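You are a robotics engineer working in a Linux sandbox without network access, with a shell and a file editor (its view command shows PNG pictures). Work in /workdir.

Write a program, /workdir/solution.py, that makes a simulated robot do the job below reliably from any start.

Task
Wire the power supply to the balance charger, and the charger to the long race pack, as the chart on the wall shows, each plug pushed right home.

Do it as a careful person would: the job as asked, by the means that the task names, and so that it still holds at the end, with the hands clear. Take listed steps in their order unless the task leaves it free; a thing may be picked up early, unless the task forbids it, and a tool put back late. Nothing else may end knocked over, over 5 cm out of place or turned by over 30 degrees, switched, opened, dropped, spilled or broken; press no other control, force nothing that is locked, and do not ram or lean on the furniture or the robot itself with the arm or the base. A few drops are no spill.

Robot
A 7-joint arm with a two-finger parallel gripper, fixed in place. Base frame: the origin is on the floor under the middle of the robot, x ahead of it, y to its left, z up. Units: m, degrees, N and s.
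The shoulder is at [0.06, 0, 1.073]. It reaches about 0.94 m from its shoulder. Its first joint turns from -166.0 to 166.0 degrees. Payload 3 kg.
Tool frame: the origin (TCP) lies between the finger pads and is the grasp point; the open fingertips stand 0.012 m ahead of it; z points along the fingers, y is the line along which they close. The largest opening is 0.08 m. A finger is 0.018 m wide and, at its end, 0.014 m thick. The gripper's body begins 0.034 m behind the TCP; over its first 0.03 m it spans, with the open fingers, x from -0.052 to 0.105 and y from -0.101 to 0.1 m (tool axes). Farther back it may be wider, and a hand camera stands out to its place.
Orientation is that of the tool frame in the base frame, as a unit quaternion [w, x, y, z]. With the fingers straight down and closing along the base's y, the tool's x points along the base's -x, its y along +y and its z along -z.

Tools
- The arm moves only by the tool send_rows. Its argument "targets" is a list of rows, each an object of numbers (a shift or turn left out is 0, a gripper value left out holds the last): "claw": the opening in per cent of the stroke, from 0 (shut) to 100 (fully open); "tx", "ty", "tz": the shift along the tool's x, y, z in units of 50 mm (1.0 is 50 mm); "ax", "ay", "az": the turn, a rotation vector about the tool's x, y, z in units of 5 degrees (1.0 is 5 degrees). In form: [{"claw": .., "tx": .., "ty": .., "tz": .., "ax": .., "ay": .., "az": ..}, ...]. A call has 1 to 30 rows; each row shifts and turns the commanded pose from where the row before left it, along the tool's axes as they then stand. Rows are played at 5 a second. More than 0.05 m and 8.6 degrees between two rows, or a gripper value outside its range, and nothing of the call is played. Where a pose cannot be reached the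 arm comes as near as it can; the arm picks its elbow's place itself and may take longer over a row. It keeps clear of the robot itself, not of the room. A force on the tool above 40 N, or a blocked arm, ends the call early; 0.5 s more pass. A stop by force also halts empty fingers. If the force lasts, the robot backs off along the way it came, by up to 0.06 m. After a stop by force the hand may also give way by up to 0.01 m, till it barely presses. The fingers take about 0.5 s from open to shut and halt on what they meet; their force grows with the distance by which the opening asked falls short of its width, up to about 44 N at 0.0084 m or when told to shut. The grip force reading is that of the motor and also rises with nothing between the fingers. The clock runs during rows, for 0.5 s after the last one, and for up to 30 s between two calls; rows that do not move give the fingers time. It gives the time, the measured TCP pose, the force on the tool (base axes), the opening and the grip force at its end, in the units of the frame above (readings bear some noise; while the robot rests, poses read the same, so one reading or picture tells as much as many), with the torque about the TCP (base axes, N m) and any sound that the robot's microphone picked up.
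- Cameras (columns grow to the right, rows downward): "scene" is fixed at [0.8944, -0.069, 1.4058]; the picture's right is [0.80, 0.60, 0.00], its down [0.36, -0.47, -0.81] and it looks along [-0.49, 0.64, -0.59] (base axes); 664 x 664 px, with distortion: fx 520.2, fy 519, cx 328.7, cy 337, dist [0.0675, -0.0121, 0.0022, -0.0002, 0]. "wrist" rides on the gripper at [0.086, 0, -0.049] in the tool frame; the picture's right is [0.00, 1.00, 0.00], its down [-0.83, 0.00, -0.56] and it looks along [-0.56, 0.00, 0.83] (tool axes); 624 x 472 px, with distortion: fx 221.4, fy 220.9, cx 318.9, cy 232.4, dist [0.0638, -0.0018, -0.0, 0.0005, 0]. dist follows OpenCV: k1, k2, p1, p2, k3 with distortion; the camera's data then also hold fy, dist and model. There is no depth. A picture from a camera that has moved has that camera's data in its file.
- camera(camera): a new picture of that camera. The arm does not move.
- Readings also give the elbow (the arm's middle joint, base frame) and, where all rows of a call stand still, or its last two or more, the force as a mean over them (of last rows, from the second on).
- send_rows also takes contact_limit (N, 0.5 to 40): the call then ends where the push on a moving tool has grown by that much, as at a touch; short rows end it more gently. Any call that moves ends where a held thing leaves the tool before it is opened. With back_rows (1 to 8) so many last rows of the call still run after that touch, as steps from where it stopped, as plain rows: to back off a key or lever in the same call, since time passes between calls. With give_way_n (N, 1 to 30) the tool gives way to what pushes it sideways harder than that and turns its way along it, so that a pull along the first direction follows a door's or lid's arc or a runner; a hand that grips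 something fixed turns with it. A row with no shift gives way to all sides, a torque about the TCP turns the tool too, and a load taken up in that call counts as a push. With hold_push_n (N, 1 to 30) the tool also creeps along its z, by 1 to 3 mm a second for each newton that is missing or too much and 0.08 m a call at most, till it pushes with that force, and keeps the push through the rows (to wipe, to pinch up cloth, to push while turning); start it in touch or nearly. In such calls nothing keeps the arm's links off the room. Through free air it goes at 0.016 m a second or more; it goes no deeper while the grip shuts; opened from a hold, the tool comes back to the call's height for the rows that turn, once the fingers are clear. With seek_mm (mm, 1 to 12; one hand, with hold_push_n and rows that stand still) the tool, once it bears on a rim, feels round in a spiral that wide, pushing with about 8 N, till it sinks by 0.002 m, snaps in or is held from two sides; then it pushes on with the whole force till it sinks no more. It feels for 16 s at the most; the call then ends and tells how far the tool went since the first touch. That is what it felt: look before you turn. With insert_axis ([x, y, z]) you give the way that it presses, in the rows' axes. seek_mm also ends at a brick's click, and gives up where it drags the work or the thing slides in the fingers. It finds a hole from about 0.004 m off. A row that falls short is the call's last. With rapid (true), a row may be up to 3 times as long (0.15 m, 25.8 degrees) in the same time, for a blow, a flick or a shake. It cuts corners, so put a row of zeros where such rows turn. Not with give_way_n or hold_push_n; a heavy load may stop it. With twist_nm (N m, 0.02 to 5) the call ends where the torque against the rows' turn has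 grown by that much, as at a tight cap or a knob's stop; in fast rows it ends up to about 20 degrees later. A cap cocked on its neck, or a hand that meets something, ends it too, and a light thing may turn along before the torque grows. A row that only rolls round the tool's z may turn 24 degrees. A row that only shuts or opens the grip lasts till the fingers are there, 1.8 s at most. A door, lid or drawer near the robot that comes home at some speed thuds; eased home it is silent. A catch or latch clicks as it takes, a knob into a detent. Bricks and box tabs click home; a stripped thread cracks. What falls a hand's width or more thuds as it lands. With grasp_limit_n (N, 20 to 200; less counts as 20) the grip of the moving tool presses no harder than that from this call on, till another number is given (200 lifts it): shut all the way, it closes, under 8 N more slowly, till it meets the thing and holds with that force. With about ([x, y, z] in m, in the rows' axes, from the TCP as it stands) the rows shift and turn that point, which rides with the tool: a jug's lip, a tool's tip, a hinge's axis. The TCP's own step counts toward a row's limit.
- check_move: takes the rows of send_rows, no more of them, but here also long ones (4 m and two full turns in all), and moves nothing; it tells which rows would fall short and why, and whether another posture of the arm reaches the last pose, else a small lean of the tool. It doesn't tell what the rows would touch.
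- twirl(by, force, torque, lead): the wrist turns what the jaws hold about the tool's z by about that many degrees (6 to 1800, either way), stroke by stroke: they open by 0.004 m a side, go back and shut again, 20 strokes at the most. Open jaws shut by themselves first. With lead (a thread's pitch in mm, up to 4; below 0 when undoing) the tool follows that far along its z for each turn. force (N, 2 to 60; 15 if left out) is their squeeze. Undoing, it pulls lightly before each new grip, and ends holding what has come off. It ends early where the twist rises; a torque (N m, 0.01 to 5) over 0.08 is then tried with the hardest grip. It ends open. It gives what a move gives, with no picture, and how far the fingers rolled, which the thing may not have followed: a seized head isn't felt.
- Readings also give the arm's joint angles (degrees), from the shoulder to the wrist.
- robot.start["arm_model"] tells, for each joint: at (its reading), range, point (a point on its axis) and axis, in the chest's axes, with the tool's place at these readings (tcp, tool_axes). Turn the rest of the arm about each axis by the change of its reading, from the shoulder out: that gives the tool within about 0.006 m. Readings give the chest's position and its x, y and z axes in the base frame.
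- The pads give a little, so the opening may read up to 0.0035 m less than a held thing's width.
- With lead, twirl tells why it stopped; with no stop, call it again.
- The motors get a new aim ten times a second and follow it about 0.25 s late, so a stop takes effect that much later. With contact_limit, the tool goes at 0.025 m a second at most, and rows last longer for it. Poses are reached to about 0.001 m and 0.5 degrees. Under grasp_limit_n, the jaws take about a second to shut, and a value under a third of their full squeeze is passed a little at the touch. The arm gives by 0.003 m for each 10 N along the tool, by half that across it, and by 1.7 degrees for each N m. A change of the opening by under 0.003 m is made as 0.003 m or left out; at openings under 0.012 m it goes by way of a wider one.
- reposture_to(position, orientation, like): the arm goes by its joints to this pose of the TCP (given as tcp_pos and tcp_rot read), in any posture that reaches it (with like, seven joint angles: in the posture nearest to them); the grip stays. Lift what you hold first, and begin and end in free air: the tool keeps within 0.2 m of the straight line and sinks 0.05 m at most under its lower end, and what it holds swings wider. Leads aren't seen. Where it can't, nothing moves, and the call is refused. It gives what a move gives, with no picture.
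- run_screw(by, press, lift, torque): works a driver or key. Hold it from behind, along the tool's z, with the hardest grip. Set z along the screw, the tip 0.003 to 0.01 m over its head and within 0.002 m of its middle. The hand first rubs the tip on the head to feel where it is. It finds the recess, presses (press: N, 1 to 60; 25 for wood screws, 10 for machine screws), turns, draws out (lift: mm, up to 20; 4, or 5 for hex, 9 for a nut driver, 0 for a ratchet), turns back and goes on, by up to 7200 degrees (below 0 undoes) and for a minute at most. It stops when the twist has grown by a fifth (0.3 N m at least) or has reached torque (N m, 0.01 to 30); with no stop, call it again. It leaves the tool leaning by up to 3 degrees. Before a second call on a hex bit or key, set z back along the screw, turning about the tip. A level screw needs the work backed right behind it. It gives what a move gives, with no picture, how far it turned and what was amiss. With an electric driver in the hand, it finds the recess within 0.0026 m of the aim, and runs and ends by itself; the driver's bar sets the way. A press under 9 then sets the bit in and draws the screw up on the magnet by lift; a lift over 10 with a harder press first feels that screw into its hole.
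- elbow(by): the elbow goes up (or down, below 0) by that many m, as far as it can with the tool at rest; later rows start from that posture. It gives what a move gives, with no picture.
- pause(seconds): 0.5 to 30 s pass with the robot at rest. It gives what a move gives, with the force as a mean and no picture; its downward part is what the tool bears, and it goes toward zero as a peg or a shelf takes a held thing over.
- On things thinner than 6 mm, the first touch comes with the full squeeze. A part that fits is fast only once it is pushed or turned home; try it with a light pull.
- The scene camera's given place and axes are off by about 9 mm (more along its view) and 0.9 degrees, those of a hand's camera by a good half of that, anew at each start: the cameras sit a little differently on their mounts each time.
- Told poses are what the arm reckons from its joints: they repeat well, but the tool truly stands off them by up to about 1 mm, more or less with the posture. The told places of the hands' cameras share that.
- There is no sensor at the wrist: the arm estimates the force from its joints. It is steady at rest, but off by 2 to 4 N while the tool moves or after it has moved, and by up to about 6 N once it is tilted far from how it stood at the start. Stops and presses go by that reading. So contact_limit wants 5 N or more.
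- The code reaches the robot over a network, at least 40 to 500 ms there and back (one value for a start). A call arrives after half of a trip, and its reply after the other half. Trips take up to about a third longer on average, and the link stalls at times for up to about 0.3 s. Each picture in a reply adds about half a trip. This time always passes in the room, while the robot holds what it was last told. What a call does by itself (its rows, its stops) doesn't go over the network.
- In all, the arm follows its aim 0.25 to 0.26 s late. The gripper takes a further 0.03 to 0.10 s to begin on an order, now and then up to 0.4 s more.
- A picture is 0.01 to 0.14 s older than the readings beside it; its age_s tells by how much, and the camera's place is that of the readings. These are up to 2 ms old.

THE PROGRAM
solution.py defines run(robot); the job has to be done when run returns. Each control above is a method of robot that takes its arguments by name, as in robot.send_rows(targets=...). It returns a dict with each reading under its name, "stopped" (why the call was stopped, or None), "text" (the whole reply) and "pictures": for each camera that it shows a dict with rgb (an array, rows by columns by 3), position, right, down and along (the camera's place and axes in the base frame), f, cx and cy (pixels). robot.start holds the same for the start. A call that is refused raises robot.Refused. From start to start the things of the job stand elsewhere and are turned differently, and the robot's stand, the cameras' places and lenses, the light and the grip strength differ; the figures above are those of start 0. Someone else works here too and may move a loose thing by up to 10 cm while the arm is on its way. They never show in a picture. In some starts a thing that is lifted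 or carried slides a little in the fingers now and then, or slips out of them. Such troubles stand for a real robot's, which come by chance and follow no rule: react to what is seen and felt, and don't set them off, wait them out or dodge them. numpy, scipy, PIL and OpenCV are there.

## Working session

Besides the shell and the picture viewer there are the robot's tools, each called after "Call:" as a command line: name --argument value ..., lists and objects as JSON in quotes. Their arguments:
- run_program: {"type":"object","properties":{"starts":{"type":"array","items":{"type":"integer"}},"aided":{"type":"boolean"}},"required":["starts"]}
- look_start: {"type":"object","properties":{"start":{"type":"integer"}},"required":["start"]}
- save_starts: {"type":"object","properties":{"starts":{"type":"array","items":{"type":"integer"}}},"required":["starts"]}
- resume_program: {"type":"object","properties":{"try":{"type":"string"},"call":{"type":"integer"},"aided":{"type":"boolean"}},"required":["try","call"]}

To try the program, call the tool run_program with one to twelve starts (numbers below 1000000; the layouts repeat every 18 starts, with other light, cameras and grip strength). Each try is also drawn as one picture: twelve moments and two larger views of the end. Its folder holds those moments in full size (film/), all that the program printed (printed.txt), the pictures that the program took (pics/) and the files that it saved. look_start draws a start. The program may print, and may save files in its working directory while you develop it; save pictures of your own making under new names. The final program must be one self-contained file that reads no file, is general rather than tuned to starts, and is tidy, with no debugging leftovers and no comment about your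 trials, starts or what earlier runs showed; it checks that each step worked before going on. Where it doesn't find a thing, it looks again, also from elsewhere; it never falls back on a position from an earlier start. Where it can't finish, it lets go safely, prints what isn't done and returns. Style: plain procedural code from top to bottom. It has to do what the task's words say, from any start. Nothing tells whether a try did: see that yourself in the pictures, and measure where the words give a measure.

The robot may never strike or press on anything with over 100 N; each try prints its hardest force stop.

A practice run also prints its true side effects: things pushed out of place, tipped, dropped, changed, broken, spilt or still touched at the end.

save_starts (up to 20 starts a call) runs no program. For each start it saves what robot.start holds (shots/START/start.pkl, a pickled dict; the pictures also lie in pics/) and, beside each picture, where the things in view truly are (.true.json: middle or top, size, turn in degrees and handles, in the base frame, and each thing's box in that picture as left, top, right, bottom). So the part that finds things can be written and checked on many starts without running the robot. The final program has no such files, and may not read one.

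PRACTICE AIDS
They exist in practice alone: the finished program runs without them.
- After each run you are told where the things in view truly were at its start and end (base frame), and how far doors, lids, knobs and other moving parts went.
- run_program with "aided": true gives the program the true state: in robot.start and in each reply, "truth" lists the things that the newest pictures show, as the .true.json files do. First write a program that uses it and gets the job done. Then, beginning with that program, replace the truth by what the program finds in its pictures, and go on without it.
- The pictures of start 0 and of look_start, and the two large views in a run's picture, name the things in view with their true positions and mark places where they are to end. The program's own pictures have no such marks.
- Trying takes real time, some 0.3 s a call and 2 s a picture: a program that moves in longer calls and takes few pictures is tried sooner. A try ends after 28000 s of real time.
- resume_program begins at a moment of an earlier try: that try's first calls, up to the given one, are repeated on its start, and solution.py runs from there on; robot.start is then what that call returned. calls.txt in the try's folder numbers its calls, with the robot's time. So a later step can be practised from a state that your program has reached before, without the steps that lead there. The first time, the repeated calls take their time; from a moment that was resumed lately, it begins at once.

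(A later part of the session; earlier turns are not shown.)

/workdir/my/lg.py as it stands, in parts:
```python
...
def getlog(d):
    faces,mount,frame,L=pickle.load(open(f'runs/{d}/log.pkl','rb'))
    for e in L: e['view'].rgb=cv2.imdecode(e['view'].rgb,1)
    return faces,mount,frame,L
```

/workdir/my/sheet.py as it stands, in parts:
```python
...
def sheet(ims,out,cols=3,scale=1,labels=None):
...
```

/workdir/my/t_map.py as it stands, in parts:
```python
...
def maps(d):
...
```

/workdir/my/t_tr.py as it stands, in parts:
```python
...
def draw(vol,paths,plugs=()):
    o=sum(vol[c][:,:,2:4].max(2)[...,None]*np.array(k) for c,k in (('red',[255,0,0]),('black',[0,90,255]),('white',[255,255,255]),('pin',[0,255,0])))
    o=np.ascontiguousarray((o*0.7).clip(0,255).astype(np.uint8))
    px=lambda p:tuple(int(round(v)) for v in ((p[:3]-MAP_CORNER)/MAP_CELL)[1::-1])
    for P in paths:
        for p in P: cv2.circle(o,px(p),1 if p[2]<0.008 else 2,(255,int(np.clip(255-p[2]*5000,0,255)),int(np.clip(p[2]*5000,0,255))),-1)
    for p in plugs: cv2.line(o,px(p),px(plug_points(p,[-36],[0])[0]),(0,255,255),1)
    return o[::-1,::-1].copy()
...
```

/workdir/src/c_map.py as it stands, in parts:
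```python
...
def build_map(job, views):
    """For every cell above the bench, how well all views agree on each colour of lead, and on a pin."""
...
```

```bash
cd /workdir && cat src/d_plan.py src/e_act.py
```

```text
# ---------------------------------------------------------------- planning

def lead_line(lead, index):
    """The lead as points from the nose of this plug to the nose of the other."""
    first, last = (plug_points(end.pose, -np.arange(0, 35, 7), [0]) for end in lead.ends)
    line = np.vstack([first, lead.cable, last[::-1]])
    return line[::-1] if index else line


def soft_obstacles(leads, own, index, skip):
    """Spheres (x, y, z, radius) along all leads, but for the points of the own line that skip names."""
    spheres = []
    for lead in leads:
        line = lead_line(lead, index)
        radius = np.full(len(line), 0.002)
        radius[:5] = radius[-5:] = 0.006
        line = np.column_stack([line, radius])
        line = np.stack([line[:-1], (line[:-1] + line[1:]) / 2], 1)
        spheres.append((np.delete(line, skip, 0) if lead is own else line).reshape(-1, 4))
        spheres += [np.column_stack([plug_points(end.pose, [5, 1000 * PIN_LENGTH[lead.colour]], [0]), [0.002] * 2])
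                    for n, end in enumerate(lead.ends) if not end.socket and (lead is not own or n != index)]
    return np.vstack(spheres)


def rectangle_gap(along, across, back, front, half_width):
    """Distance from a rectangle in the plan; negative inside it."""
    along, across = np.maximum(back - along, along - front), abs(across) - half_width
    return np.hypot(np.maximum(along, 0), np.maximum(across, 0)) + np.minimum(np.maximum(along, across), 0)


def soft_room(spheres, places, yaws, openings, ahead=0.0):
    """Room between leads and what comes down on them: the fingers, the camera and a strip ahead."""
    dx, dy, dz = np.moveaxis(spheres[:, :3] - places[:, None], -1, 0)
    cos, sin = np.cos(yaws)[:, None], np.sin(yaws)[:, None]
    along, across = dx * cos + dy * sin, dy * cos - dx * sin
    raised = ramp(dz, -0.005, 0.02)
    gaps = rectangle_gap(along, across, -0.008 - 0.007 * raised, 0.011, openings[:, None] / 2 + 0.014)
    gaps = np.minimum(gaps, rectangle_gap(along, across, 0, ahead, 0.002))
    gaps = np.minimum(gaps, np.maximum(rectangle_gap(along, across, -0.115, -0.03, 0.022), 0.034 - dz))
    return np.maximum(gaps - spheres[:, 3], -0.013 - dz - spheres[:, 3]).min(1)


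def rigid_room(job, places, yaws):
    """Room between the hand and the housings, the seated plugs and what stands beside the bench."""
    boxes = [(front, 0.2, right, left, height) for front, right, left, height in device_boxes(job)]
    boxes.append((-0.4, 0.2, -1.0, BENCH_RIGHT_END, 0.11))
    for socket in job.seated:
        x, y, z = seated_pose(job, socket)[:3]
        boxes.append((x - 0.032, x, y - 0.007, y + 0.007, z + PLUG_AXIS))
    hand = np.array([(x, y, -0.034) for x in np.linspace(-0.034, 0.034, 5) for y in np.linspace(-0.104, 0.104, 13)]
                    + [(x, y, -0.03) for x in (0.06, 0.085, 0.106) for y in (-0.02, 0, 0.02)]
                    + [(x, side * y, z) for x in (-0.01, 0.01) for side in (-1, 1)
                       for y, z in ((0.01, 0.012), (0.025, 0.012), (0.036, -0.022))]) @ hand_axes(0).T
    cos, sin = np.cos(yaws)[:, None], np.sin(yaws)[:, None]
    x, y = places[:, :1] + hand[:, 0] * cos - hand[:, 1] * sin, places[:, 1:2] + hand[:, 0] * sin + hand[:, 1] * cos
    z = places[:, 2:] + hand[:, 2]
    return np.min([np.maximum(rectangle_gap(x, y - (right + left) / 2, near, far, (left - right) / 2), z - top).min(1)
                   for near, far, right, left, top in boxes], axis=0)


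def wrist_reaches(job, places, yaws):
    """Whether the last joint can give these yaws, turning the short way from the sockets' direction."""
    away = places + job.frame[0] @ job.frame[1]
    turn = wrap(yaws) - np.arctan2(away[:, 1], away[:, 0])
    return (turn > np.radians(-105)) & (abs(wrap(yaws)) < np.radians(150))


def grip_options(job, spheres, colour, poses, depths=(0.018,), skews=(0, -15, 15, -30, 30)):
    """Grips on plugs that would do for pushing them in, as arrays by plug and option.

    The fingers may come down askew: they turn the plug as they shut. room is below 0 where a grip won't do.
    """
    depth, skew = (grid.ravel() for grid in np.meshgrid(depths, np.radians(skews)))
    places = (poses[:, None, :3] - depth[:, None] * pointing(poses[:, 3:4], poses[:, 4:5])).reshape(-1, 3)
    places[:, 2] = GRIP_HEIGHT + np.where(places[:, 2] > PLUG_AXIS + 0.003, places[:, 2] - PLUG_AXIS, 0)
    yaws = (poses[:, 3:4] + skew).ravel()
    openings = np.tile(0.006 + 0.012 / np.cos(skew) + 0.018 * abs(np.tan(skew)), len(poses))
    room = np.minimum(soft_room(spheres, places, yaws, openings, 0.018 + PIN_LENGTH[colour]) - 0.0015,
                      rigid_room(job, places, yaws) - 0.003)
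    room = np.where(wrist_reaches(job, places, yaws), room, -0.05).reshape(len(poses), -1)
    merit = np.minimum(room, 0.008) - 0.006 * abs(skew) - 0.3 * abs(depth - 0.018)
    return SimpleNamespace(places=places, yaws=yaws, openings=openings, depths=depth, room=room, merit=merit)


def plan_grip(job, leads, lead, index):
    """The best grip on this plug, or None if it lies too close to other things or is badly tilted."""
    pose = lead.ends[index].pose
    options = grip_options(job, soft_obstacles(leads, lead, index, slice(0, 9)), lead.colour, pose[None],
                           (0.016, 0.018, 0.021, 0.024), range(-30, 31, 5))
    best = np.where(options.room[0] > 0, options.merit[0], -1).argmax()
    if options.room[0, best] <= 0 or abs(pose[4]) > np.radians(12):
        return None
    return SimpleNamespace(place=options.places[best], yaw=wrap(options.yaws[best]), opening=options.openings[best],
                           depth=options.depths[best], room=options.room[0, best])


def trail(chain, shifts):
    """Where a chain of points ends up on the bench when its first is dragged by each of the shifts."""
    lengths = np.linalg.norm(np.diff(chain[:, :2], axis=0), axis=1)
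    points = np.repeat(chain[None, :, :2], len(shifts), 0)
    for _ in range(16):
        points[:, 0] += shifts / 16
        for k, length in enumerate(lengths):
            link = points[:, k + 1] - points[:, k]
            points[:, k + 1] = points[:, k] + link * np.minimum(1, length / (np.hypot(*link.T)[:, None] + 1e-9))
    return points


def plan_pinch(job, leads, lead, index, at):
    """The best way to pinch the lead at this point of its line."""
    line = lead_line(lead, index)
    tangent = line[at - 1] - line[at + 1]
    skew = np.radians(np.tile([0, -15, 15, -30, 30], 2))
    yaws = wrap(np.arctan2(tangent[1], tangent[0]) + skew + np.repeat([0, np.pi], 5))
    places = np.tile(np.append(line[at, :2], max(GRIP_HEIGHT - 0.0015, line[at, 2] + 0.005)), (len(yaws), 1))
    openings = (0.018 if at < 7 else 0.012) + 0.018 * abs(np.tan(skew))
    spheres = soft_obstacles(leads, lead, index, slice(0 if at < 7 else at - 4, at + 4))
    room = np.minimum(soft_room(spheres, places, yaws, openings) - 0.0015, rigid_room(job, places, yaws) - 0.003)
    room = np.where(wrist_reaches(job, places, yaws), room, -0.05)
    best = (np.minimum(room, 0.008) - 0.006 * abs(skew) - 0.001 * abs(yaws)).argmax()
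    return SimpleNamespace(place=places[best], yaw=yaws[best], opening=openings[best], room=room[best])


def plan_drag(job, leads, lead, index):
    """Where to pinch a lead and where to drag it, so that this plug comes to lie free; or None."""
    line = lead_line(lead, index)
    others = soft_obstacles(leads, lead, index, slice(None))
    anchored = soft_obstacles([other for other in leads if other is lead or any(end.socket for end in other.ends)],
                              lead, index, slice(None))
    barriers = np.vstack([others, anchored * (1, 1, 0, 1) + (0, 0, 0.03, 0)])
    best, most = None, -np.inf
    for at in range(2, 32):
        pinch = plan_pinch(job, leads, lead, index, at)
        if pinch.room <= 0 or pinch.place[0] < WORK_AREA[0, 0] - 0.01 or at in (4, 5, 6):
            continue
        back = line[at + 1] - line[at - 1]
        swing, reach = (grid.ravel() for grid in np.meshgrid(np.radians(np.arange(-100, 101, 20)),
                                                             np.arange(0.03, 0.16, 0.02)))
        shifts = reach[:, None] * pointing(np.arctan2(back[1], back[0]) + swing, 0 * swing)
        goals = pinch.place + shifts
        near = trail(np.vstack([line[at:4:-1], line[4 if at > 4 else at], line[0]]), shifts[:, :2])
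        far = trail(line[at::2], shifts[:, :2])
        nose = near[:, -1] - near[:, -2]
        poses = np.column_stack([near[:, -1], PLUG_AXIS + 0 * reach, np.arctan2(nose[:, 1], nose[:, 0]), 0 * reach])
        rest = soft_obstacles([lead], lead, index, slice(0, at + 14))
        merit = grip_options(job, np.vstack([others, rest]), lead.colour, poses).merit.max(1)
        steps = (pinch.place + np.linspace(0.2, 1, 5)[:, None, None] * shifts).reshape(-1, 3)
        yaws = np.full(len(steps), pinch.yaw)
        soft = soft_room(barriers, steps + 0.008 * UP, yaws, 0 * yaws + 0.008).reshape(5, -1).min(0)
        rigid = rigid_room(job, steps, yaws).reshape(5, -1).min(0)
        pulled = np.linalg.norm(far[:, -1] - line[at::2][-1, :2], axis=1)
        fine = (rigid > 0.003) & (goals[:, :2] > WORK_AREA[0]).all(1) & (goals[:, :2] < WORK_AREA[1]).all(1) \
            & (pulled < (0.001 if lead.ends[1 - index].socket else 0.08))
        merit += 0.5 * min(pinch.room, 0.005) + 0.7 * np.minimum(soft, 0) - 0.02 * reach - 0.0002 * at \
            - 0.002 * abs(swing) - 0.002 * abs(poses[:, 3]) - 0.05 * pulled + job.random.normal(0, 0.0005, len(reach))
        choice = np.where(fine, merit, -1).argmax()
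        if fine[choice] and merit[choice] > most:
            best, most = SimpleNamespace(**vars(pinch), goal=goals[choice], merit=merit[choice]), merit[choice]
    return best


def open_moves(job, leads, link):
    """(lead, plug, socket) for each plug that could go in next on this link; none if it is made."""
    colour = socket_colour(link[0])
    for lead in leads:
        sockets = [end.socket for end in lead.ends]
        if set(sockets) == set(link):
            return []
        for index in (0, 1):
            if sockets[1 - index] in link:
                if sockets[index]:
                    raise GiveUp(f"a {colour} lead joins the wrong sockets")
                return [(lead, index, link[sockets[1 - index] == link[0]])]
    free = [lead for lead in leads if lead.colour == colour and not any(end.socket for end in lead.ends)]
    if not free:
        raise GiveUp(f"no {colour} lead is left")
    lead = max(free, key=lambda lead: lead.cable[:, 1].mean())
    steps = np.diff(lead_line(lead, 0), axis=0)
    left = int(wrap(np.diff(np.arctan2(steps[:, 1], steps[:, 0]))[np.r_[0:3, 6:len(steps) - 7]]).sum() < 0)
    return [(lead, left, link[0]), (lead, 1 - left, link[1])]


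def hindrance(job, leads, link, lead, index, socket):
    """How much the loop of this link, begun with this plug, would lie in the way of the loose plugs."""
    left, right = (seated_pose(job, each)[:2] for each in link)
    angle = np.linspace(0, np.pi, 40)
    depth = 0.16 - 0.4 * (left[1] - right[1] - 0.15)
    loop = np.column_stack([-0.04 - (depth - 0.04) * np.sin(angle), right[1] + (left[1] - right[1]) * (1 + np.cos(angle)) / 2])
    grips = [plug_points(end.pose, [-18], [0])[0, :2] for other in leads for end in other.ends
             if other is not lead and not end.socket]
    partner = lead.ends[1 - index].pose
    offside = (partner[1] - seated_pose(job, socket)[1]) * (1 if socket == link[1] else -1)
    return sum(ramp(np.linalg.norm(loop - grip, axis=1).min(), 0.04, 0.025) for grip in grips) \
        + 1.5 * ramp(offside, 0.09, 0.03) + ramp(partner[0], -0.12, -0.04) * ramp(offside, 0.1, 0.25)


def next_moves(job, leads):
    """The moves that are due, the best first: a begun lead is finished before another is begun."""
    for stage in STAGES:
        moves = [(link, *move) for link in stage for move in open_moves(job, leads, link)]
        begun = [move for move in moves if move[1].ends[1 - move[2]].socket]
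        if moves:
            return [move[1:] for move in begun or sorted(moves, key=lambda move: hindrance(job, leads, *move))]
    return []


# ---------------------------------------------------------------- handling

def lies_as_mapped(job, leads, own, index):
    """Whether the leads under the hand, and above all this plug, still lie where the map has them."""
    view = hand_view(job)
    scores = colour_scores(view, 101)
    visible = np.float32(1 - view.hidden)
    for lead in leads:
        score = scores[..., COLOURS.index(lead.colour)]
        line = lead_line(lead, 0)
        checks = [(line[(line[:, 0] < -0.045) & (line[:, 0] > -BENCH_DEPTH)], 13)]
        if lead is own:
            checks.append((plug_points(lead.ends[index].pose, np.linspace(-22, -3, 6), [-4, 4]), 3))
        for points, slack in checks:
            pixels = project(view, points)[None]
            seen = (sample(visible, pixels)[0] > 0.99) & (np.linalg.norm(points - view.position, axis=1) < 0.22)
            hits = sample(ndimage.maximum_filter(score, slack), pixels)[0][seen]
            if len(hits) >= 8 and np.mean(hits > 0.25) < 0.4:
                return False
    return True


def rise(job):
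    """Lift the empty hand clear; if a cable holds it, go down again, open wider and shake the cable off."""
    place, axes = job.aim
    for sidestep in (0, 0.012, -0.012, 0):
        if move(job, np.append(job.aim[0][:2], CLEAR_HEIGHT), contact_limit=7) or job.aim[0][2] > CLEAR_HEIGHT - 0.005:
            return
        move(job, place + 0.015 * UP + sidestep * axes[:, 1], contact_limit=10, opening=0.03)
    raise GiveUp("a cable holds the hand")


def take(job, leads, lead, index, grip):
    """Come down on a lead and shut the fingers on it. False if it isn't there or something is in the way."""
    axes = hand_axes(grip.yaw)
    above = np.append(grip.place[:2], CLEAR_HEIGHT)
    if not move(job, above, axes, opening=grip.opening) or not lies_as_mapped(job, leads, lead, index):
        return False
    move(job, grip.place + 0.02 * UP, contact_limit=8) and move(job, grip.place, step=0.0025, contact_limit=6)
    if tool_pose(job)[0][2] > grip.place[2] + 0.0022:
        rise(job)
        return False
    set_opening(job, 0)
    return True


def let_go(job, opening):
    set_opening(job, opening)
    rise(job)


def holds_plug(job):
    return 0.0085 < job.reading["grip_width"] < 0.0128


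def lay_down(job, grip):
    """Put what the fingers hold back where it was taken."""
    if job.reading["grip_width"] > 0.0005:
        axes = hand_axes(grip.yaw)
        travel(job, [(np.append(job.aim[0][:2], CARRY_HEIGHT), job.aim[1]),
                     (np.append(grip.place[:2], CARRY_HEIGHT), axes), (grip.place + 0.003 * UP, axes)], contact_limit=10)
    let_go(job, 0.018)


def push_home(job):
    """Feel for the hole and push until the plug snaps in."""
    job.heard = ""
    send(job, [dict(tx=0.0)] * 3, hold_push_n=28, seek_mm=5, insert_axis=[float(v) for v in job.aim[1][0]])
    job.aim = tool_pose(job)
    return "snap" in job.heard


def plug_in(job, leads, lead, index, socket, grip):
    """Take a plug, carry it over the other leads and push it into its socket."""
    if not take(job, leads, lead, index, grip):
        return False
    if not holds_plug(job):
        let_go(job, grip.opening)
        return False
    over_axis = tool_pose(job)[0][2] - (grip.place[2] - GRIP_HEIGHT + PLUG_AXIS)
    ready = seated_pose(job, socket)[:3] + (-grip.depth - PIN_LENGTH[lead.colour] - 0.006, 0, over_axis)
    axes = hand_axes(0)
    x, y = grip.place[:2]
    way = [((x, y, CARRY_HEIGHT), job.aim[1]), ((min(x, -0.06), y, CARRY_HEIGHT), job.aim[1]),
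           ((-0.06, ready[1], CARRY_HEIGHT), axes), (ready - (0.006, 0, 0), axes), (ready, axes)]
    if travel(job, [(np.array(place), axes) for place, axes in way], contact_limit=10) and holds_plug(job):
        move(job, 2 * ready - tool_pose(job)[0])
        if push_home(job):
            job.seated.add(socket)
            let_go(job, 0.018)
            return True
        move(job, ready - (0.015, 0, 0), axes, step=0.004, contact_limit=15)
    lay_down(job, grip)
    return False


def drag_free(job, leads, lead, index, drag):
    """Pinch a lead and draw it over the bench."""
    if not take(job, leads, lead, index, drag):
        return False
    axes = job.aim[1]
    done = job.reading["grip_width"] > 0.0004 and travel(
        job, [(drag.place + 0.008 * UP, axes), (drag.goal + 0.008 * UP, axes), (drag.goal + 0.003 * UP, axes)],
        contact_limit=8)
    let_go(job, max(0.012, job.reading["grip_width"] + 0.007))
    return done


def advance(job, leads, moves):
    """Make the first move whose plug can be gripped, or else drag a plug into the open."""
    for lead, index, socket in moves:
        grip = plan_grip(job, leads, lead, index)
        if grip:
            return plug_in(job, leads, lead, index, socket, grip)
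    drags = [(plan_drag(job, leads, lead, index), lead, index) for lead, index, _ in moves]
    drags = [entry for entry in drags if entry[0]]
    if not drags:
        raise GiveUp("a plug lies where the hand cannot get at it")
    drag, lead, index = max(drags, key=lambda entry: entry[0].merit)
    return drag_free(job, leads, lead, index, drag)


def run(robot):
    job = SimpleNamespace(robot=robot, reading=robot.start, heard="", frame=(np.zeros(3), np.eye(3)),
                          mount=np.zeros(6), faces={}, seated=set(), random=np.random.default_rng(0))
    job.aim = tool_pose(job)
    try:
        survey(job)
        for _ in range(30):
            leads = map_leads(job)
            moves = next_moves(job, leads)
            if not moves:
                print("All five leads are plugged in as the chart shows.")
                return
            advance(job, leads, moves)
        raise GiveUp("too many attempts failed")
    except (GiveUp, robot.Refused) as problem:
        print(f"Not finished: {problem}.")
```

```bash
cd /workdir && cat src/x_dev.py my/lg.py my/t_map.py my/t_tr.py my/t_plan.py; ls runs my
```

```text
# ---- development logging
import pickle, time, traceback
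_LOG = []
_F = []
def _p(*a):
    if not _F: _F.append(open('dev.txt', 'w'))
    print(*a, file=_F[0], flush=True)
def _mm(v): return ','.join('%.0f' % x for x in np.array(v) * [1000, 1000, 1000, 57.3, 57.3][:len(v)])
def _st(job):
    r = job.reading
    return 't%d p%s w%.1f %s %s' % (r['time_s'], _mm(tool_pose(job)[0]), 1000 * r['grip_width'], (r['stopped'] or '')[:70], job.heard)
def _wrap(name, after):
    f = globals()[name]
    def g(*a, **k):
        r = f(*a, **k)
        after(r, *a, **k)
        return r
    globals()[name] = g
_STEP = [0, 'survey']
def take_picture(job, camera='wrist'):
    rep = job.robot.camera(camera=camera); view = as_view(rep['pictures'][camera])
    o, A = job.frame; view.position, view.axes = (view.position - o) @ A, A.T @ view.axes
    T = []
    for t in rep.get('truth') or []:
        if 'plug' in t['name']:
            T.append((t['name'].split()[0], (np.array(t['centre']) - o) @ A, wrap(np.radians(t['yaw'] + 90) - np.arctan2(A[1, 0], A[0, 0])), t['tilt']))
    v = remounted(view, job.mount)
    _LOG.append(dict(tag='%d%s' % tuple(_STEP), view=SimpleNamespace(**{**vars(v), 'rgb': cv2.imencode('.png', v.rgb)[1]}), truth=T, tool=tool_pose(job), w=job.reading['grip_width'], seated=set(job.seated)))
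    job.truth = T
    return view
_map = map_leads
_JOB = []
def map_leads(job):
    _JOB[:] = [job]; _STEP[:] = _STEP[0] + 1, 'map'; t0 = time.time(); s0 = set(job.seated)
    leads = _map(job); _STEP[1] = 'act'
    _LOG[-1]['leads'] = leads
    _p('MAP', _STEP[0], 't%d' % job.reading['time_s'], 'real%.0f' % (time.time() - t0), ' '.join('%s%.0f/%d' % (l.colour[0], l.cost, len(l.cable)) for l in leads), 'minscore %.2f' % min(e.score for l in leads for e in l.ends), 'seated', len(job.seated), 'LOST %s' % (s0 - job.seated) if s0 - job.seated else '')
    return leads
_wrap('survey', lambda r, job: _p('survey', job.frame[0].round(4), round(np.degrees(np.arctan2(job.frame[1][1, 0], job.frame[1][0, 0])), 2), _mm(job.mount[:3]), [_mm(f) for f in job.faces.values()]))
_wrap('find_leads', lambda r, job, v, c: len(r) * 2 < PLUG_COUNT[c] and _p('  MISSING', c, len(r)))
_wrap('plan_grip', lambda r, job, leads, lead, i: _p('  grip', lead.colour, _mm(lead.ends[i].pose), 'none' if r is None else 'skew%.0f d%.0f room%.1f' % (np.degrees(wrap(r.yaw - lead.ends[i].pose[3])), r.depth * 1000, r.room * 1000)))
_wrap('drag_free', lambda r, job, leads, lead, i, d: _p('  DRAG', r, lead.colour, _mm(lead.ends[i].pose), 'at', _mm(np.r_[d.place, d.yaw]), 'to', _mm(d.goal), 'room%.1f merit%.1f' % (d.room * 1000, d.merit * 1000)))
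_wrap('lies_as_mapped', lambda r, *a: r or _p('  MOVED'))
_wrap('take', lambda r, job, leads, lead, i, g: _p('  take', r, 'dz%.1f' % (1000 * (tool_pose(job)[0][2] - g.place[2])), _st(job)))
_wrap('send', lambda r, job, rows, **k: (not r and 'seek_mm' not in k or 'pop' in job.reading['text'] or 'thud' in job.reading['text']) and _p('    stop', _st(job)))
_push = push_home
def push_home(job):
    _STEP[1] = 'pre'; take_picture(job); _STEP[1] = 'act'; p = tool_pose(job)[0]; w = job.reading['grip_width']
    r = _push(job); q = tool_pose(job)[0]
    e = ''
    if job.truth:
        t = min(job.truth, key=lambda t: np.linalg.norm(t[1] - p)); n = t[1] + pointing(t[2], np.radians(90 - t[3])) * 0.0225
        e = 'tip %s tilt%d' % (((n - [0, p[1], 0.042]) * 1000).round(1), t[3])
    _p('  push', r, 'w%.1f' % (w * 1000), 'went', ((q - p) * 1000).round(1), 'x%.0f' % (q[0] * 1000), e, '' if r else _st(job)); job.heard = ''
    return r
_wrap('plug_in', lambda r, job, leads, lead, i, s, g: _p('  PLUG', r, s))
_run = run
def run(robot):
    try:
        _run(robot)
    except Exception:
        _p(traceback.format_exc()); raise
    finally:
        if _JOB:
            job = _JOB[0]; _p('END seated', len(job.seated))
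            pickle.dump((job.faces, job.mount, job.frame, _LOG), open('log.pkl', 'wb'))
import pickle,time,glob,json,sys
sys.path.insert(0,'my')
from sheet import sheet
exec(open('src/a_base.py').read()+open('src/b_survey.py').read())
def getlog(d):
    faces,mount,frame,L=pickle.load(open(f'runs/{d}/log.pkl','rb'))
    for e in L: e['view'].rgb=cv2.imdecode(e['view'].rgb,1)
    return faces,mount,frame,L
exec(open('my/lg.py').read()+open('src/c_map.py').read())
def maps(d):
    faces,mount,frame,L=getlog(d); job=SimpleNamespace(faces=faces)
    tags=[]
    for e in L:
        if e['tag'].endswith('map') and e['tag'] not in tags: tags.append(e['tag'])
    for tag in tags:
        E=[e for e in L if e['tag']==tag]; T=[]
        for e in E:
            e['view'].hidden=hand_mask(e['view'],e['tool'],e['w'])
            for t in e['truth']:
                if not any(t[0]==q[0] and np.linalg.norm(t[1]-q[1])<0.004 for q in T): T.append(t)
        T=[(t[0],np.r_[t[1]+heading(t[2])*(0.0105 if t[0]=='white' else 0.0075),t[2],np.radians(90-t[3])]) for t in T]
        yield tag,job,[e['view'] for e in E],T
if __name__=='__main__':
  for d in sys.argv[1:]:
    for tag,job,V,T in maps(d):
        t0=time.time(); vol=build_map(job,V); t1=time.time(); out=[]
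        for c in COLOURS:
            P=find_plugs(vol,c); tt=[t[1] for t in T if t[0]==c and t[1][2]<0.03]; used=set(); o=[]
            for t in tt:
                i=np.argmin([np.linalg.norm(p[:3]-t[:3]) for p,_ in P]); p,sc=P[i]; used.add(i); e=(p[:3]-t[:3])*1000
                o.append((sc,e@heading(t[3]),e@heading(t[3]+np.pi/2),e[2],np.degrees(wrap(p[3]-t[3])),np.degrees(p[4]-t[4])))
            o=np.array(o).reshape(-1,6)
            if len(o): out.append('%s %.2f/%.2f al%.1f..%.1f l%.1f z%.1f y%.0f p%.0f'%(c[0],o[:,0].min(),max([s for i,(p,s) in enumerate(P) if i not in used],default=0),o[:,1].min(),o[:,1].max(),*abs(o[:,2:]).max(0)))
        print(d[9:],tag[:-3],' | '.join(out),'t%.0f+%.0f'%(t1-t0,time.time()-t1),flush=True)
exec(open('my/t_map.py').read().split("if __name__")[0])
def draw(vol,paths,plugs=()):
    o=sum(vol[c][:,:,2:4].max(2)[...,None]*np.array(k) for c,k in (('red',[255,0,0]),('black',[0,90,255]),('white',[255,255,255]),('pin',[0,255,0])))
    o=np.ascontiguousarray((o*0.7).clip(0,255).astype(np.uint8))
    px=lambda p:tuple(int(round(v)) for v in ((p[:3]-MAP_CORNER)/MAP_CELL)[1::-1])
    for P in paths:
        for p in P: cv2.circle(o,px(p),1 if p[2]<0.008 else 2,(255,int(np.clip(255-p[2]*5000,0,255)),int(np.clip(p[2]*5000,0,255))),-1)
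    for p in plugs: cv2.line(o,px(p),px(plug_points(p,[-36],[0])[0]),(0,255,255),1)
    return o[::-1,::-1].copy()
if __name__=='__main__':
  ims=[]
  for d,tg in (('0','8'),('0','10'),('13','3'),('15','6'),('5','4'),('7','5')):
    for tag,job,V,T in maps('006_start'+d):
        if tag!=tg+'map': continue
        vol=build_map(job,V); paths=[]; t0=time.time(); out=[]
        for c in COLOURS:
            E=[t[1] for t in T if t[0]==c]
            for i,e in enumerate(E):
                W=trace_cable(vol[c],e,E[:i]+E[i+1:]); W.sort(key=lambda w:w[0])
                if W[0][1] is None: out.append('none'); continue
                paths.append(W[0][1]); out.append('%s %.0f/%.0f n%d'%(c[0],W[0][0],min(W[1][0],99) if len(W)>1 else 0,len(W[0][1])))
        print(d,tag,' | '.join(out),'%.1f'%(time.time()-t0)); ims.append(draw(vol,paths,[t[1] for t in T]))
  sheet(ims,'my/z.png',2,1.3)
exec(open('my/t_tr.py').read().split("if __name__=='__main__':\n  ims")[0]+open('src/d_plan.py').read())
ALL=[s for st in STAGES for l in st for s in l]
def dplan(im,g,goal=None,col=(0,255,0)):
    im=im[::-1,::-1].copy(); px=lambda p:tuple(int(round(v)) for v in ((p[:3]-MAP_CORNER)/MAP_CELL)[1::-1])
    a,b=heading(g.yaw),heading(g.yaw+np.pi/2); h=g.opening/2+.014
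    cv2.polylines(im,[np.array([px(g.place+i*0.009*a+j*h*b) for i,j in((1,1),(1,-1),(-1,-1),(-1,1))])],True,col)
    if goal is not None: cv2.arrowedLine(im,px(g.place),px(goal),col)
    return im[::-1,::-1].copy()
if __name__=='__main__':
  ims=[]
  for d,tg in (('0','6'),('11','2'),('13','4'),('15','6'),('5','4'),('7','5')):
    for tag,job,V,T in maps('006_start'+d):
        if tag!=tg+'map': continue
        job.frame=getlog('006_start'+d)[2]; job.random=np.random.default_rng(0)
        job.seated={s for s in ALL if any(np.linalg.norm(seated_pose(job,s)[:3]-t[1][:3])<0.006 for t in T)}
        t0=time.time(); vol=build_map(job,V); leads=[l for c in COLOURS for l in find_leads(job,vol,c)]; t1=time.time()
        im=draw(vol,[l.cable for l in leads],[e.pose for l in leads for e in l.ends]); out=[]
        for lead,i,s in next_moves(job,leads):
            g=plan_grip(job,leads,lead,i)
            if g: im=dplan(im,g); out.append('%s grip %.1f'%(s,g.room*1000))
            else:
                g=plan_drag(job,leads,lead,i); out.append('%s drag %s'%(s,g and round(g.merit*1000,1)))
                if g: im=dplan(im,g,g.goal,(255,255,255))
        print(d,tag,' '.join('%s%.0f/%d'%(l.colour[0],l.cost,len(l.cable)) for l in leads),out,'%.0f+%.0f'%(t1-t0,time.time()-t1)); ims.append(im)
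  sheet(ims,'my/z.png',2,1.3)
my:
ba0.py
ba1.py
ba2.py
clean.py
design.py
geo.py
head0.py
lg.py
mk.sh
o1.txt
o2.txt
scene0.png
scene1.png
scene2.png
sheet.py
t_map.py
t_plan.py
t_spot.py
t_tr.py
z.png
z2.png

runs:
002_start1
003_start4
004_start4
005_start0
005_start1
005_start10
005_start13
005_start15
005_start16
005_start2
005_start4
005_start6
005_start7
005_start8
005_start9
006_start0
006_start11
006_start13
006_start15
006_start5
006_start7
007_start0
007_start11
007_start13
007_start15
007_start4
007_start7
```

```bash
cd /workdir && cut -c1-170 runs/007_start7/dev.txt | head -120
```

```text
survey [0.4152 0.6322 0.7495] 44.92 -1,7,-2 ['0,0,42,0', '-0,153,42,0', '0,-297,42,0']
MAP 1 t74 real53 r5/47 r6/47 b5/47 b12/47 w9/48 minscore 0.68 seated 0 
  grip black -107,88,6,354,0 skew0 d18 room33.2
  take True dz1.1 t102 p-124,90,16 w10.9  
  push True w10.9 went [25.5 -0.8 -1.2] x-14 tip [-6.9 -0.2  1.1] tilt91 
  PLUG True ('supply', '-')
MAP 2 t139 real70 r5/47 r6/47 b7/47 b12/47 w9/47 minscore 0.60 seated 1 
  grip black -113,-4,6,323,0 skew-0 d18 room29.8
  take True dz-0.2 t172 p-128,7,14 w11.2  
  push False w10.9 went [ 5.3  6.2 -0.6] x-33 tip [-4.  -0.6 -0.2] tilt97 t199 p-33,-32,50 w10.1  
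  PLUG False ('charger', 'IN -')
MAP 3 t234 real35 r5/47 r6/47 b8/47 b12/47 w9/47 minscore 0.60 seated 1 
  grip black -110,-6,6,318,0 skew0 d18 room28.5
  take True dz-0.3 t259 p-123,6,14 w11.2  
  push True w11.2 went [24.9 -0.8 -1.4] x-14 tip [-4.6 -0.   0.7] tilt92 
  PLUG True ('charger', 'IN -')
MAP 4 t298 real34 r5/47 r6/47 b9/47 b12/47 w9/47 minscore 0.60 seated 2 
  grip red -80,191,6,11,0 skew0 d18 room17.3
  take True dz-0.1 t325 p-98,188,14 w10.9  
  push True w10.9 went [23.4 -0.7 -0.5] x-15 tip [-6.   0.2  0.1] tilt91 
  PLUG True ('charger', 'IN +')
MAP 5 t368 real41 r6/47 r5/47 b10/47 b12/47 w9/48 minscore 0.60 seated 3 
  grip red -104,255,6,71,0 skew-25 d18 room11.1
  take True dz-0.4 t396 p-110,237,14 w11.2  
  push True w10.9 went [25.1 -1.  -1.1] x-14 tip [-7.7 -0.2  1.1] tilt91 
  PLUG True ('supply', '+')
MAP 6 t435 real37 r8/47 r5/47 b12/47 b12/47 w9/47 minscore 0.60 seated 4 
  grip red -101,-162,6,8,0 skew0 d18 room34.4
  take True dz0.5 t458 p-118,-165,15 w10.9  
  push False w10.9 went [ 27.1   2.2 -12.2] x-12 tip [-6.9  0.4 -2.5] tilt103 t487 p-12,-295,40 w10.1 stopped in row 3: it sank and bears again, or is held from two sides
    stop t500 p-116,-164,38 w10.1 stopped in row 7: the force on the tool changed by as much as was aske 
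  PLUG False ('pack', '+')
MAP 7 t525 real34 r8/47 r7/47 b12/47 b14/47 w9/47 minscore 0.59 seated 4 
  grip black -176,-216,5,351,4 none
  grip black -189,-334,6,336,0 none
  grip white -29,-346,6,17,0 skew-15 d18 room7.2
  take True dz0.1 t550 p-46,-350,15 w10.9  
  push True w10.9 went [19.6 -1.  -2.1] x-13 tip [-2.7 -0.2  1.1] tilt91 
  PLUG True ('pack', 'BAL')
MAP 8 t587 real41 r8/47 r7/47 b11/47 b14/48 w11/47 minscore 0.60 seated 5 
  grip white -52,-264,6,15,0 skew-20 d18 room12.0
  take True dz-0.4 t613 p-67,-269,14 w10.9  
  push True w10.9 went [17.3 -0.5 -0.8] x-15 tip [-2.9  0.1  1.5] tilt90 
  PLUG True ('charger', 'BAL')
MAP 9 t652 real42 r8/47 r8/47 b40/65 b15/48 w11/47 minscore 0.60 seated 6 
  grip red -139,-126,12,113,9 none
  grip black -176,-216,6,351,0 none
  grip black -189,-334,6,335,0 skew0 d18 room33.8
  take True dz-0.1 t677 p-205,-326,14 w10.9  
  push True w10.9 went [23.3 -0.8  0.1] x-16 tip [-5.5 -0.1  0.1] tilt91 
  PLUG True ('pack', '-')
MAP 10 t717 real36 r8/47 r7/47 b12/47 b8/47 w11/47 minscore 0.60 seated 7 
  grip black -173,-198,6,67,0 none
    stop t743 p-197,-272,14 w12.0 stopped in row 9: the force on the tool changed by as much as was aske 
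  take True dz1.0 t745 p-197,-272,14 w2.5  
  DRAG True black -173,-198,6,67,0 at -197,-271,13,81 to -211,-360,13 room11.1 merit4.3
MAP 11 t776 real45 r8/47 r7/47 b11/47 b9/47 w12/47 minscore 0.60 seated 7 
  grip black -201,-282,6,85,0 none
  take True dz1.2 t804 p-205,-332,14 w2.0  
  DRAG True black -201,-282,6,85,0 at -205,-332,13,-95 to -210,-401,13 room8.2 merit5.3
  MISSING black 1
MAP 12 t865 real84 r9/47 r7/47 b12/47 b10/47 w12/47 minscore 0.60 seated 7 
  grip black -208,-350,6,92,0 none
  take True dz1.0 t894 p-206,-403,14 w2.5  
  DRAG True black -208,-350,6,92,0 at -206,-402,13,-80 to -194,-471,13 room9.9 merit5.1
MAP 13 t924 real41 r8/47 r7/47 b11/47 b10/47 w12/47 minscore 0.60 seated 7 
  grip black -205,-418,6,107,0 none
  take True dz1.3 t951 p-190,-468,14 w2.5  
  DRAG True black -205,-418,6,107,0 at -191,-466,13,-69 to -180,-494,13 room7.1 merit-7.9
MAP 14 t980 real35 r8/47 r8/47 b12/47 b11/47 w12/47 minscore 0.60 seated 7 
  grip black -200,-446,6,117,0 none
  take True dz1.0 t1007 p-65,-519,14 w2.2  
  DRAG True black -200,-446,6,117,0 at -65,-517,13,-91 to -77,-490,13 room6.2 merit-19.0
MAP 15 t1036 real38 r8/47 r8/47 b11/47 b11/47 w11/47 minscore 0.60 seated 7 
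  grip black -199,-450,6,135,0 none
  take True dz1.1 t1067 p-164,-489,14 w2.2  
  DRAG True black -199,-450,6,135,0 at -164,-486,13,-60 to -135,-489,13 room6.8 merit-12.2
MAP 16 t1095 real32 r8/47 r7/47 b34/65 b12/47 w12/47 minscore 0.53 seated 7 
  grip black -163,-444,6,122,0 none
  take True dz1.8 t1122 p-131,-496,15 w2.5  
  DRAG True black -163,-444,6,122,0 at -132,-493,13,-68 to -103,-499,13 room12.0 merit-11.6
MAP 17 t1150 real30 r8/47 r7/47 b11/47 b13/47 w11/47 minscore 0.60 seated 7 
  grip black -134,-443,6,115,0 none
  take True dz1.0 t1176 p-105,-499,14 w2.5  
  DRAG True black -134,-443,6,115,0 at -105,-499,13,-73 to -75,-498,13 room9.2 merit-16.3
MAP 18 t1205 real31 r8/47 r8/47 b11/47 b14/46 w11/47 minscore 0.59 seated 7 
  grip black -98,-440,6,106,0 none
  take True dz1.2 t1232 p-80,-495,14 w2.8  
  DRAG True black -98,-440,6,106,0 at -80,-494,13,-82 to -51,-498,13 room5.9 merit-15.2
MAP 19 t1260 real33 r8/47 r8/47 b12/47 b14/47 w12/47 minscore 0.60 seated 7 
  grip black -85,-433,6,107,0 none
END seated 7
```

```bash
cd /workdir && cut -c1-170 runs/007_start13/dev.txt; ls runs/007_start13 runs/007_start13/film; cat my/sheet.py
```

```text
survey [0.31   0.5937 0.7495] 44.91 4,-2,12 ['0,0,42,0', '-0,153,42,0', '-0,-297,42,0']
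MAP 1 t64 real59 r9/47 r5/47 b6/47 b14/56 w12/47 minscore 0.66 seated 0 
  grip black -75,101,6,-2,0 skew0 d18 room1.8
  take True dz-0.2 t93 p-93,101,14 w11.0  
  push True w11.0 went [31.   0.1 -0.6] x-9 tip [-5.1  0.6  0.7] tilt92 
  PLUG True ('supply', '-')
MAP 2 t126 real67 r4/47 r9/47 b8/47 b14/54 w13/49 minscore 0.60 seated 1 
  grip black -62,19,6,346,0 skew10 d18 room8.3
  take True dz-0.7 t157 p-79,24,14 w10.6  
  push True w10.6 went [21.4  0.8 -1.4] x-17 tip [-3.4  0.4  2.3] tilt88 
  PLUG True ('charger', 'IN -')
MAP 3 t190 real30 r9/47 r5/47 b11/47 b14/56 w12/47 minscore 0.60 seated 2 
  grip red -189,133,6,353,0 skew0 d18 room20.9
  take True dz0.1 t216 p-206,135,15 w11.0  
  push True w10.8 went [29.2  0.7 -0.5] x-9 tip [-3.5  0.9  0.3] tilt93 
  PLUG True ('charger', 'IN +')
MAP 4 t256 real38 r6/47 r5/47 b38/65 b16/57 w12/48 minscore 0.60 seated 3 
  grip red -182,226,5,86,0 skew0 d18 room34.7
  take True dz-0.9 t284 p-182,209,14 w11.0  
  push True w11.0 went [30.8  0.8 -0.5] x-9 tip [-5.1  0.4  1.5] tilt90 
    stop t304 p-9,154,73 w18.0 stopped in row 1: the force on the tool changed by as much as was aske 
  PLUG True ('supply', '+')
MAP 5 t322 real43 r8/47 r5/47 b13/47 b14/56 w13/47 minscore 0.60 seated 4 
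  grip black -127,-249,6,331,0 skew0 d18 room22.4
  take True dz0.6 t349 p-142,-240,15 w11.0  
  push True w9.6 went [24.5  0.9  0.6] x-14 tip [-3.5  2.  -2.2] tilt97 
  PLUG True ('charger', 'OUT -')
MAP 6 t386 real34 r8/47 r5/47 b12/47 b8/47 w10/48 minscore 0.60 seated 5 
  grip black -172,-329,6,290,0 skew0 d18 room34.4
    stop t410 p-177,-312,14 w17.6 stopped in row 10: the force on the tool changed by as much as was ask 
  take True dz-0.2 t411 p-177,-312,14 w11.0  
  push True w9.6 went [27.6  0.9  1.6] x-12 tip [-7.2  0.9 -2.7] tilt93 
  PLUG True ('pack', '-')
MAP 7 t447 real35 r8/47 r5/47 b33/65 b11/47 w10/47 minscore 0.55 seated 6 
  grip white -66,-167,6,17,0 none
  grip red -75,-19,6,352,0 none
  grip white -90,-87,6,16,0 skew0 d18 room25.6
  take True dz-0.3 t469 p-106,-92,14 w11.0  
  push True w11.0 went [24.6  1.  -0.3] x-9 tip [-1.8  0.5  0.7] tilt92 
  PLUG True ('charger', 'BAL')
MAP 8 t505 real33 r8/47 r5/47 b13/47 b11/47 w13/47 minscore 0.58 seated 7 
  grip white -52,-167,6,49,0 none
    stop t529 p-142,-242,14 w12.0 stopped in row 9: the force on the tool passed its limit at 40 N (the  
  take True dz1.1 t531 p-141,-242,14 w2.6  
    stop t537 p-223,-158,21 w2.4 stopped in row 5: the force on the tool changed by as much as was aske heard: pop
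  DRAG False white -52,-167,6,49,0 at -142,-242,13,15 to -233,-149,13 room8.7 merit3.3
MAP 9 t558 real39 r8/47 r5/47 b13/49 b10/47 w14/47 minscore 0.47 seated 6 LOST {('charger', 'BAL')}
  grip white -105,-159,6,-2,0 none
  grip white -46,-193,10,328,-18 none
  grip red -75,-19,6,352,0 none
  grip red -52,63,6,349,0 skew10 d21 room6.1
  take True dz0.3 t583 p-73,66,15 w11.0  heard: pop
  push True w10.8 went [33.2  0.8 -0.9] x-9 tip [-2.6  0.4  1.5] tilt90 
  PLUG True ('charger', 'OUT +')
MAP 10 t623 real36 r8/47 r9/47 b13/47 b10/47 w14/47 minscore 0.48 seated 7 
  grip red -50,-72,6,-2,0 none
  take True dz0.8 t646 p-119,-64,14 w2.4  
  DRAG True red -50,-72,6,-2,0 at -120,-64,13,-16 to -187,-45,13 room7.4 merit7.5
MAP 11 t671 real36 r8/47 r9/47 b14/47 b10/47 w15/47 minscore 0.47 seated 7 
  grip red -120,-87,6,333,0 skew-0 d18 room19.2
  take True dz-0.2 t697 p-135,-78,14 w11.0  
  push True w11.0 went [27.6  1.5 -0.7] x-11 tip [-5.2  0.4  1.5] tilt90 
  PLUG True ('pack', '+')
MAP 12 t737 real47 r11/47 r13/46 b13/47 b10/47 w19/47 minscore 0.30 seated 8 
END seated 8
runs/007_start13:
calls.txt
dev.txt
film
film.png
log.pkl
pics
printed.txt
solution.py

runs/007_start13/film:
00_0s.png
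01_29s.png
02_58s.png
03_100s.png
04_126s.png
05_180s.png
06_229s.png
07_294s.png
08_380s.png
09_487s.png
10_613s.png
11_737s.png
import sys, numpy as np
from PIL import Image, ImageDraw
def sheet(ims,out,cols=3,scale=1,labels=None):
    ims=[Image.fromarray(i) if isinstance(i,np.ndarray) else Image.open(i).convert('RGB') for i in ims]
    w=max(i.width for i in ims);h=max(i.height for i in ims)
    w=int(w*scale);h=int(h*scale)
    S=Image.new('RGB',(w*cols,h*((len(ims)+cols-1)//cols)))
    for k,i in enumerate(ims):
        i=i.resize((int(i.width*scale),int(i.height*scale)),Image.BICUBIC)
        if labels: ImageDraw.Draw(i).text((3,3),str(labels[k]),fill=(255,255,0))
        S.paste(i,(w*(k%cols),h*(k//cols)))
    S.save(out)
if __name__=='__main__':
    sheet(sys.argv[4:],sys.argv[1],int(sys.argv[2]),float(sys.argv[3]),[s.split('/')[-1] for s in sys.argv[4:]])
```

View /workdir/start0/pics/000_scene.png

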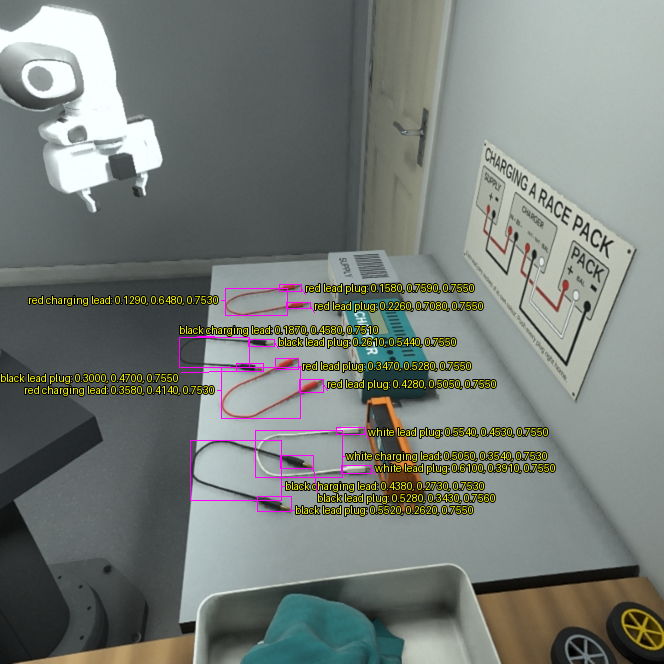

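```bash
cd /workdir && cat > my/show.py <<'EOF'
exec(open('my/t_plan.py').read().split("if __name__=='__main__':\n  ims=[]\n  for d,tg in (('0','6')")[0])
def show(specs,out='my/z.png',cols=2,scale=1.3):
    ims=[];labs=[]
    for d,tags in specs:
        L=getlog(d)[3]
        for tag,job,V,T in maps(d):
            if tag[:-3] not in tags: continue
            e=[e for e in L if e['tag']==tag and 'leads' in e]
            leads=e[-1]['leads'] if e else []
            vol=build_map(job,V[-9:])
            ims.append(draw(vol,[l.cable for l in leads],[e.pose for l in leads for e in l.ends])); labs.append(d+' '+tag)
    sheet(ims,out,cols,scale,labs)
if __name__=='__main__':
    show([(a.split(':')[0],a.split(':')[1].split(',')) for a in sys.argv[1:]])
EOF
python3 my/show.py 007_start7:9,10,11,12 007_start13:8,9,11,12
```

```text
(no output)
```

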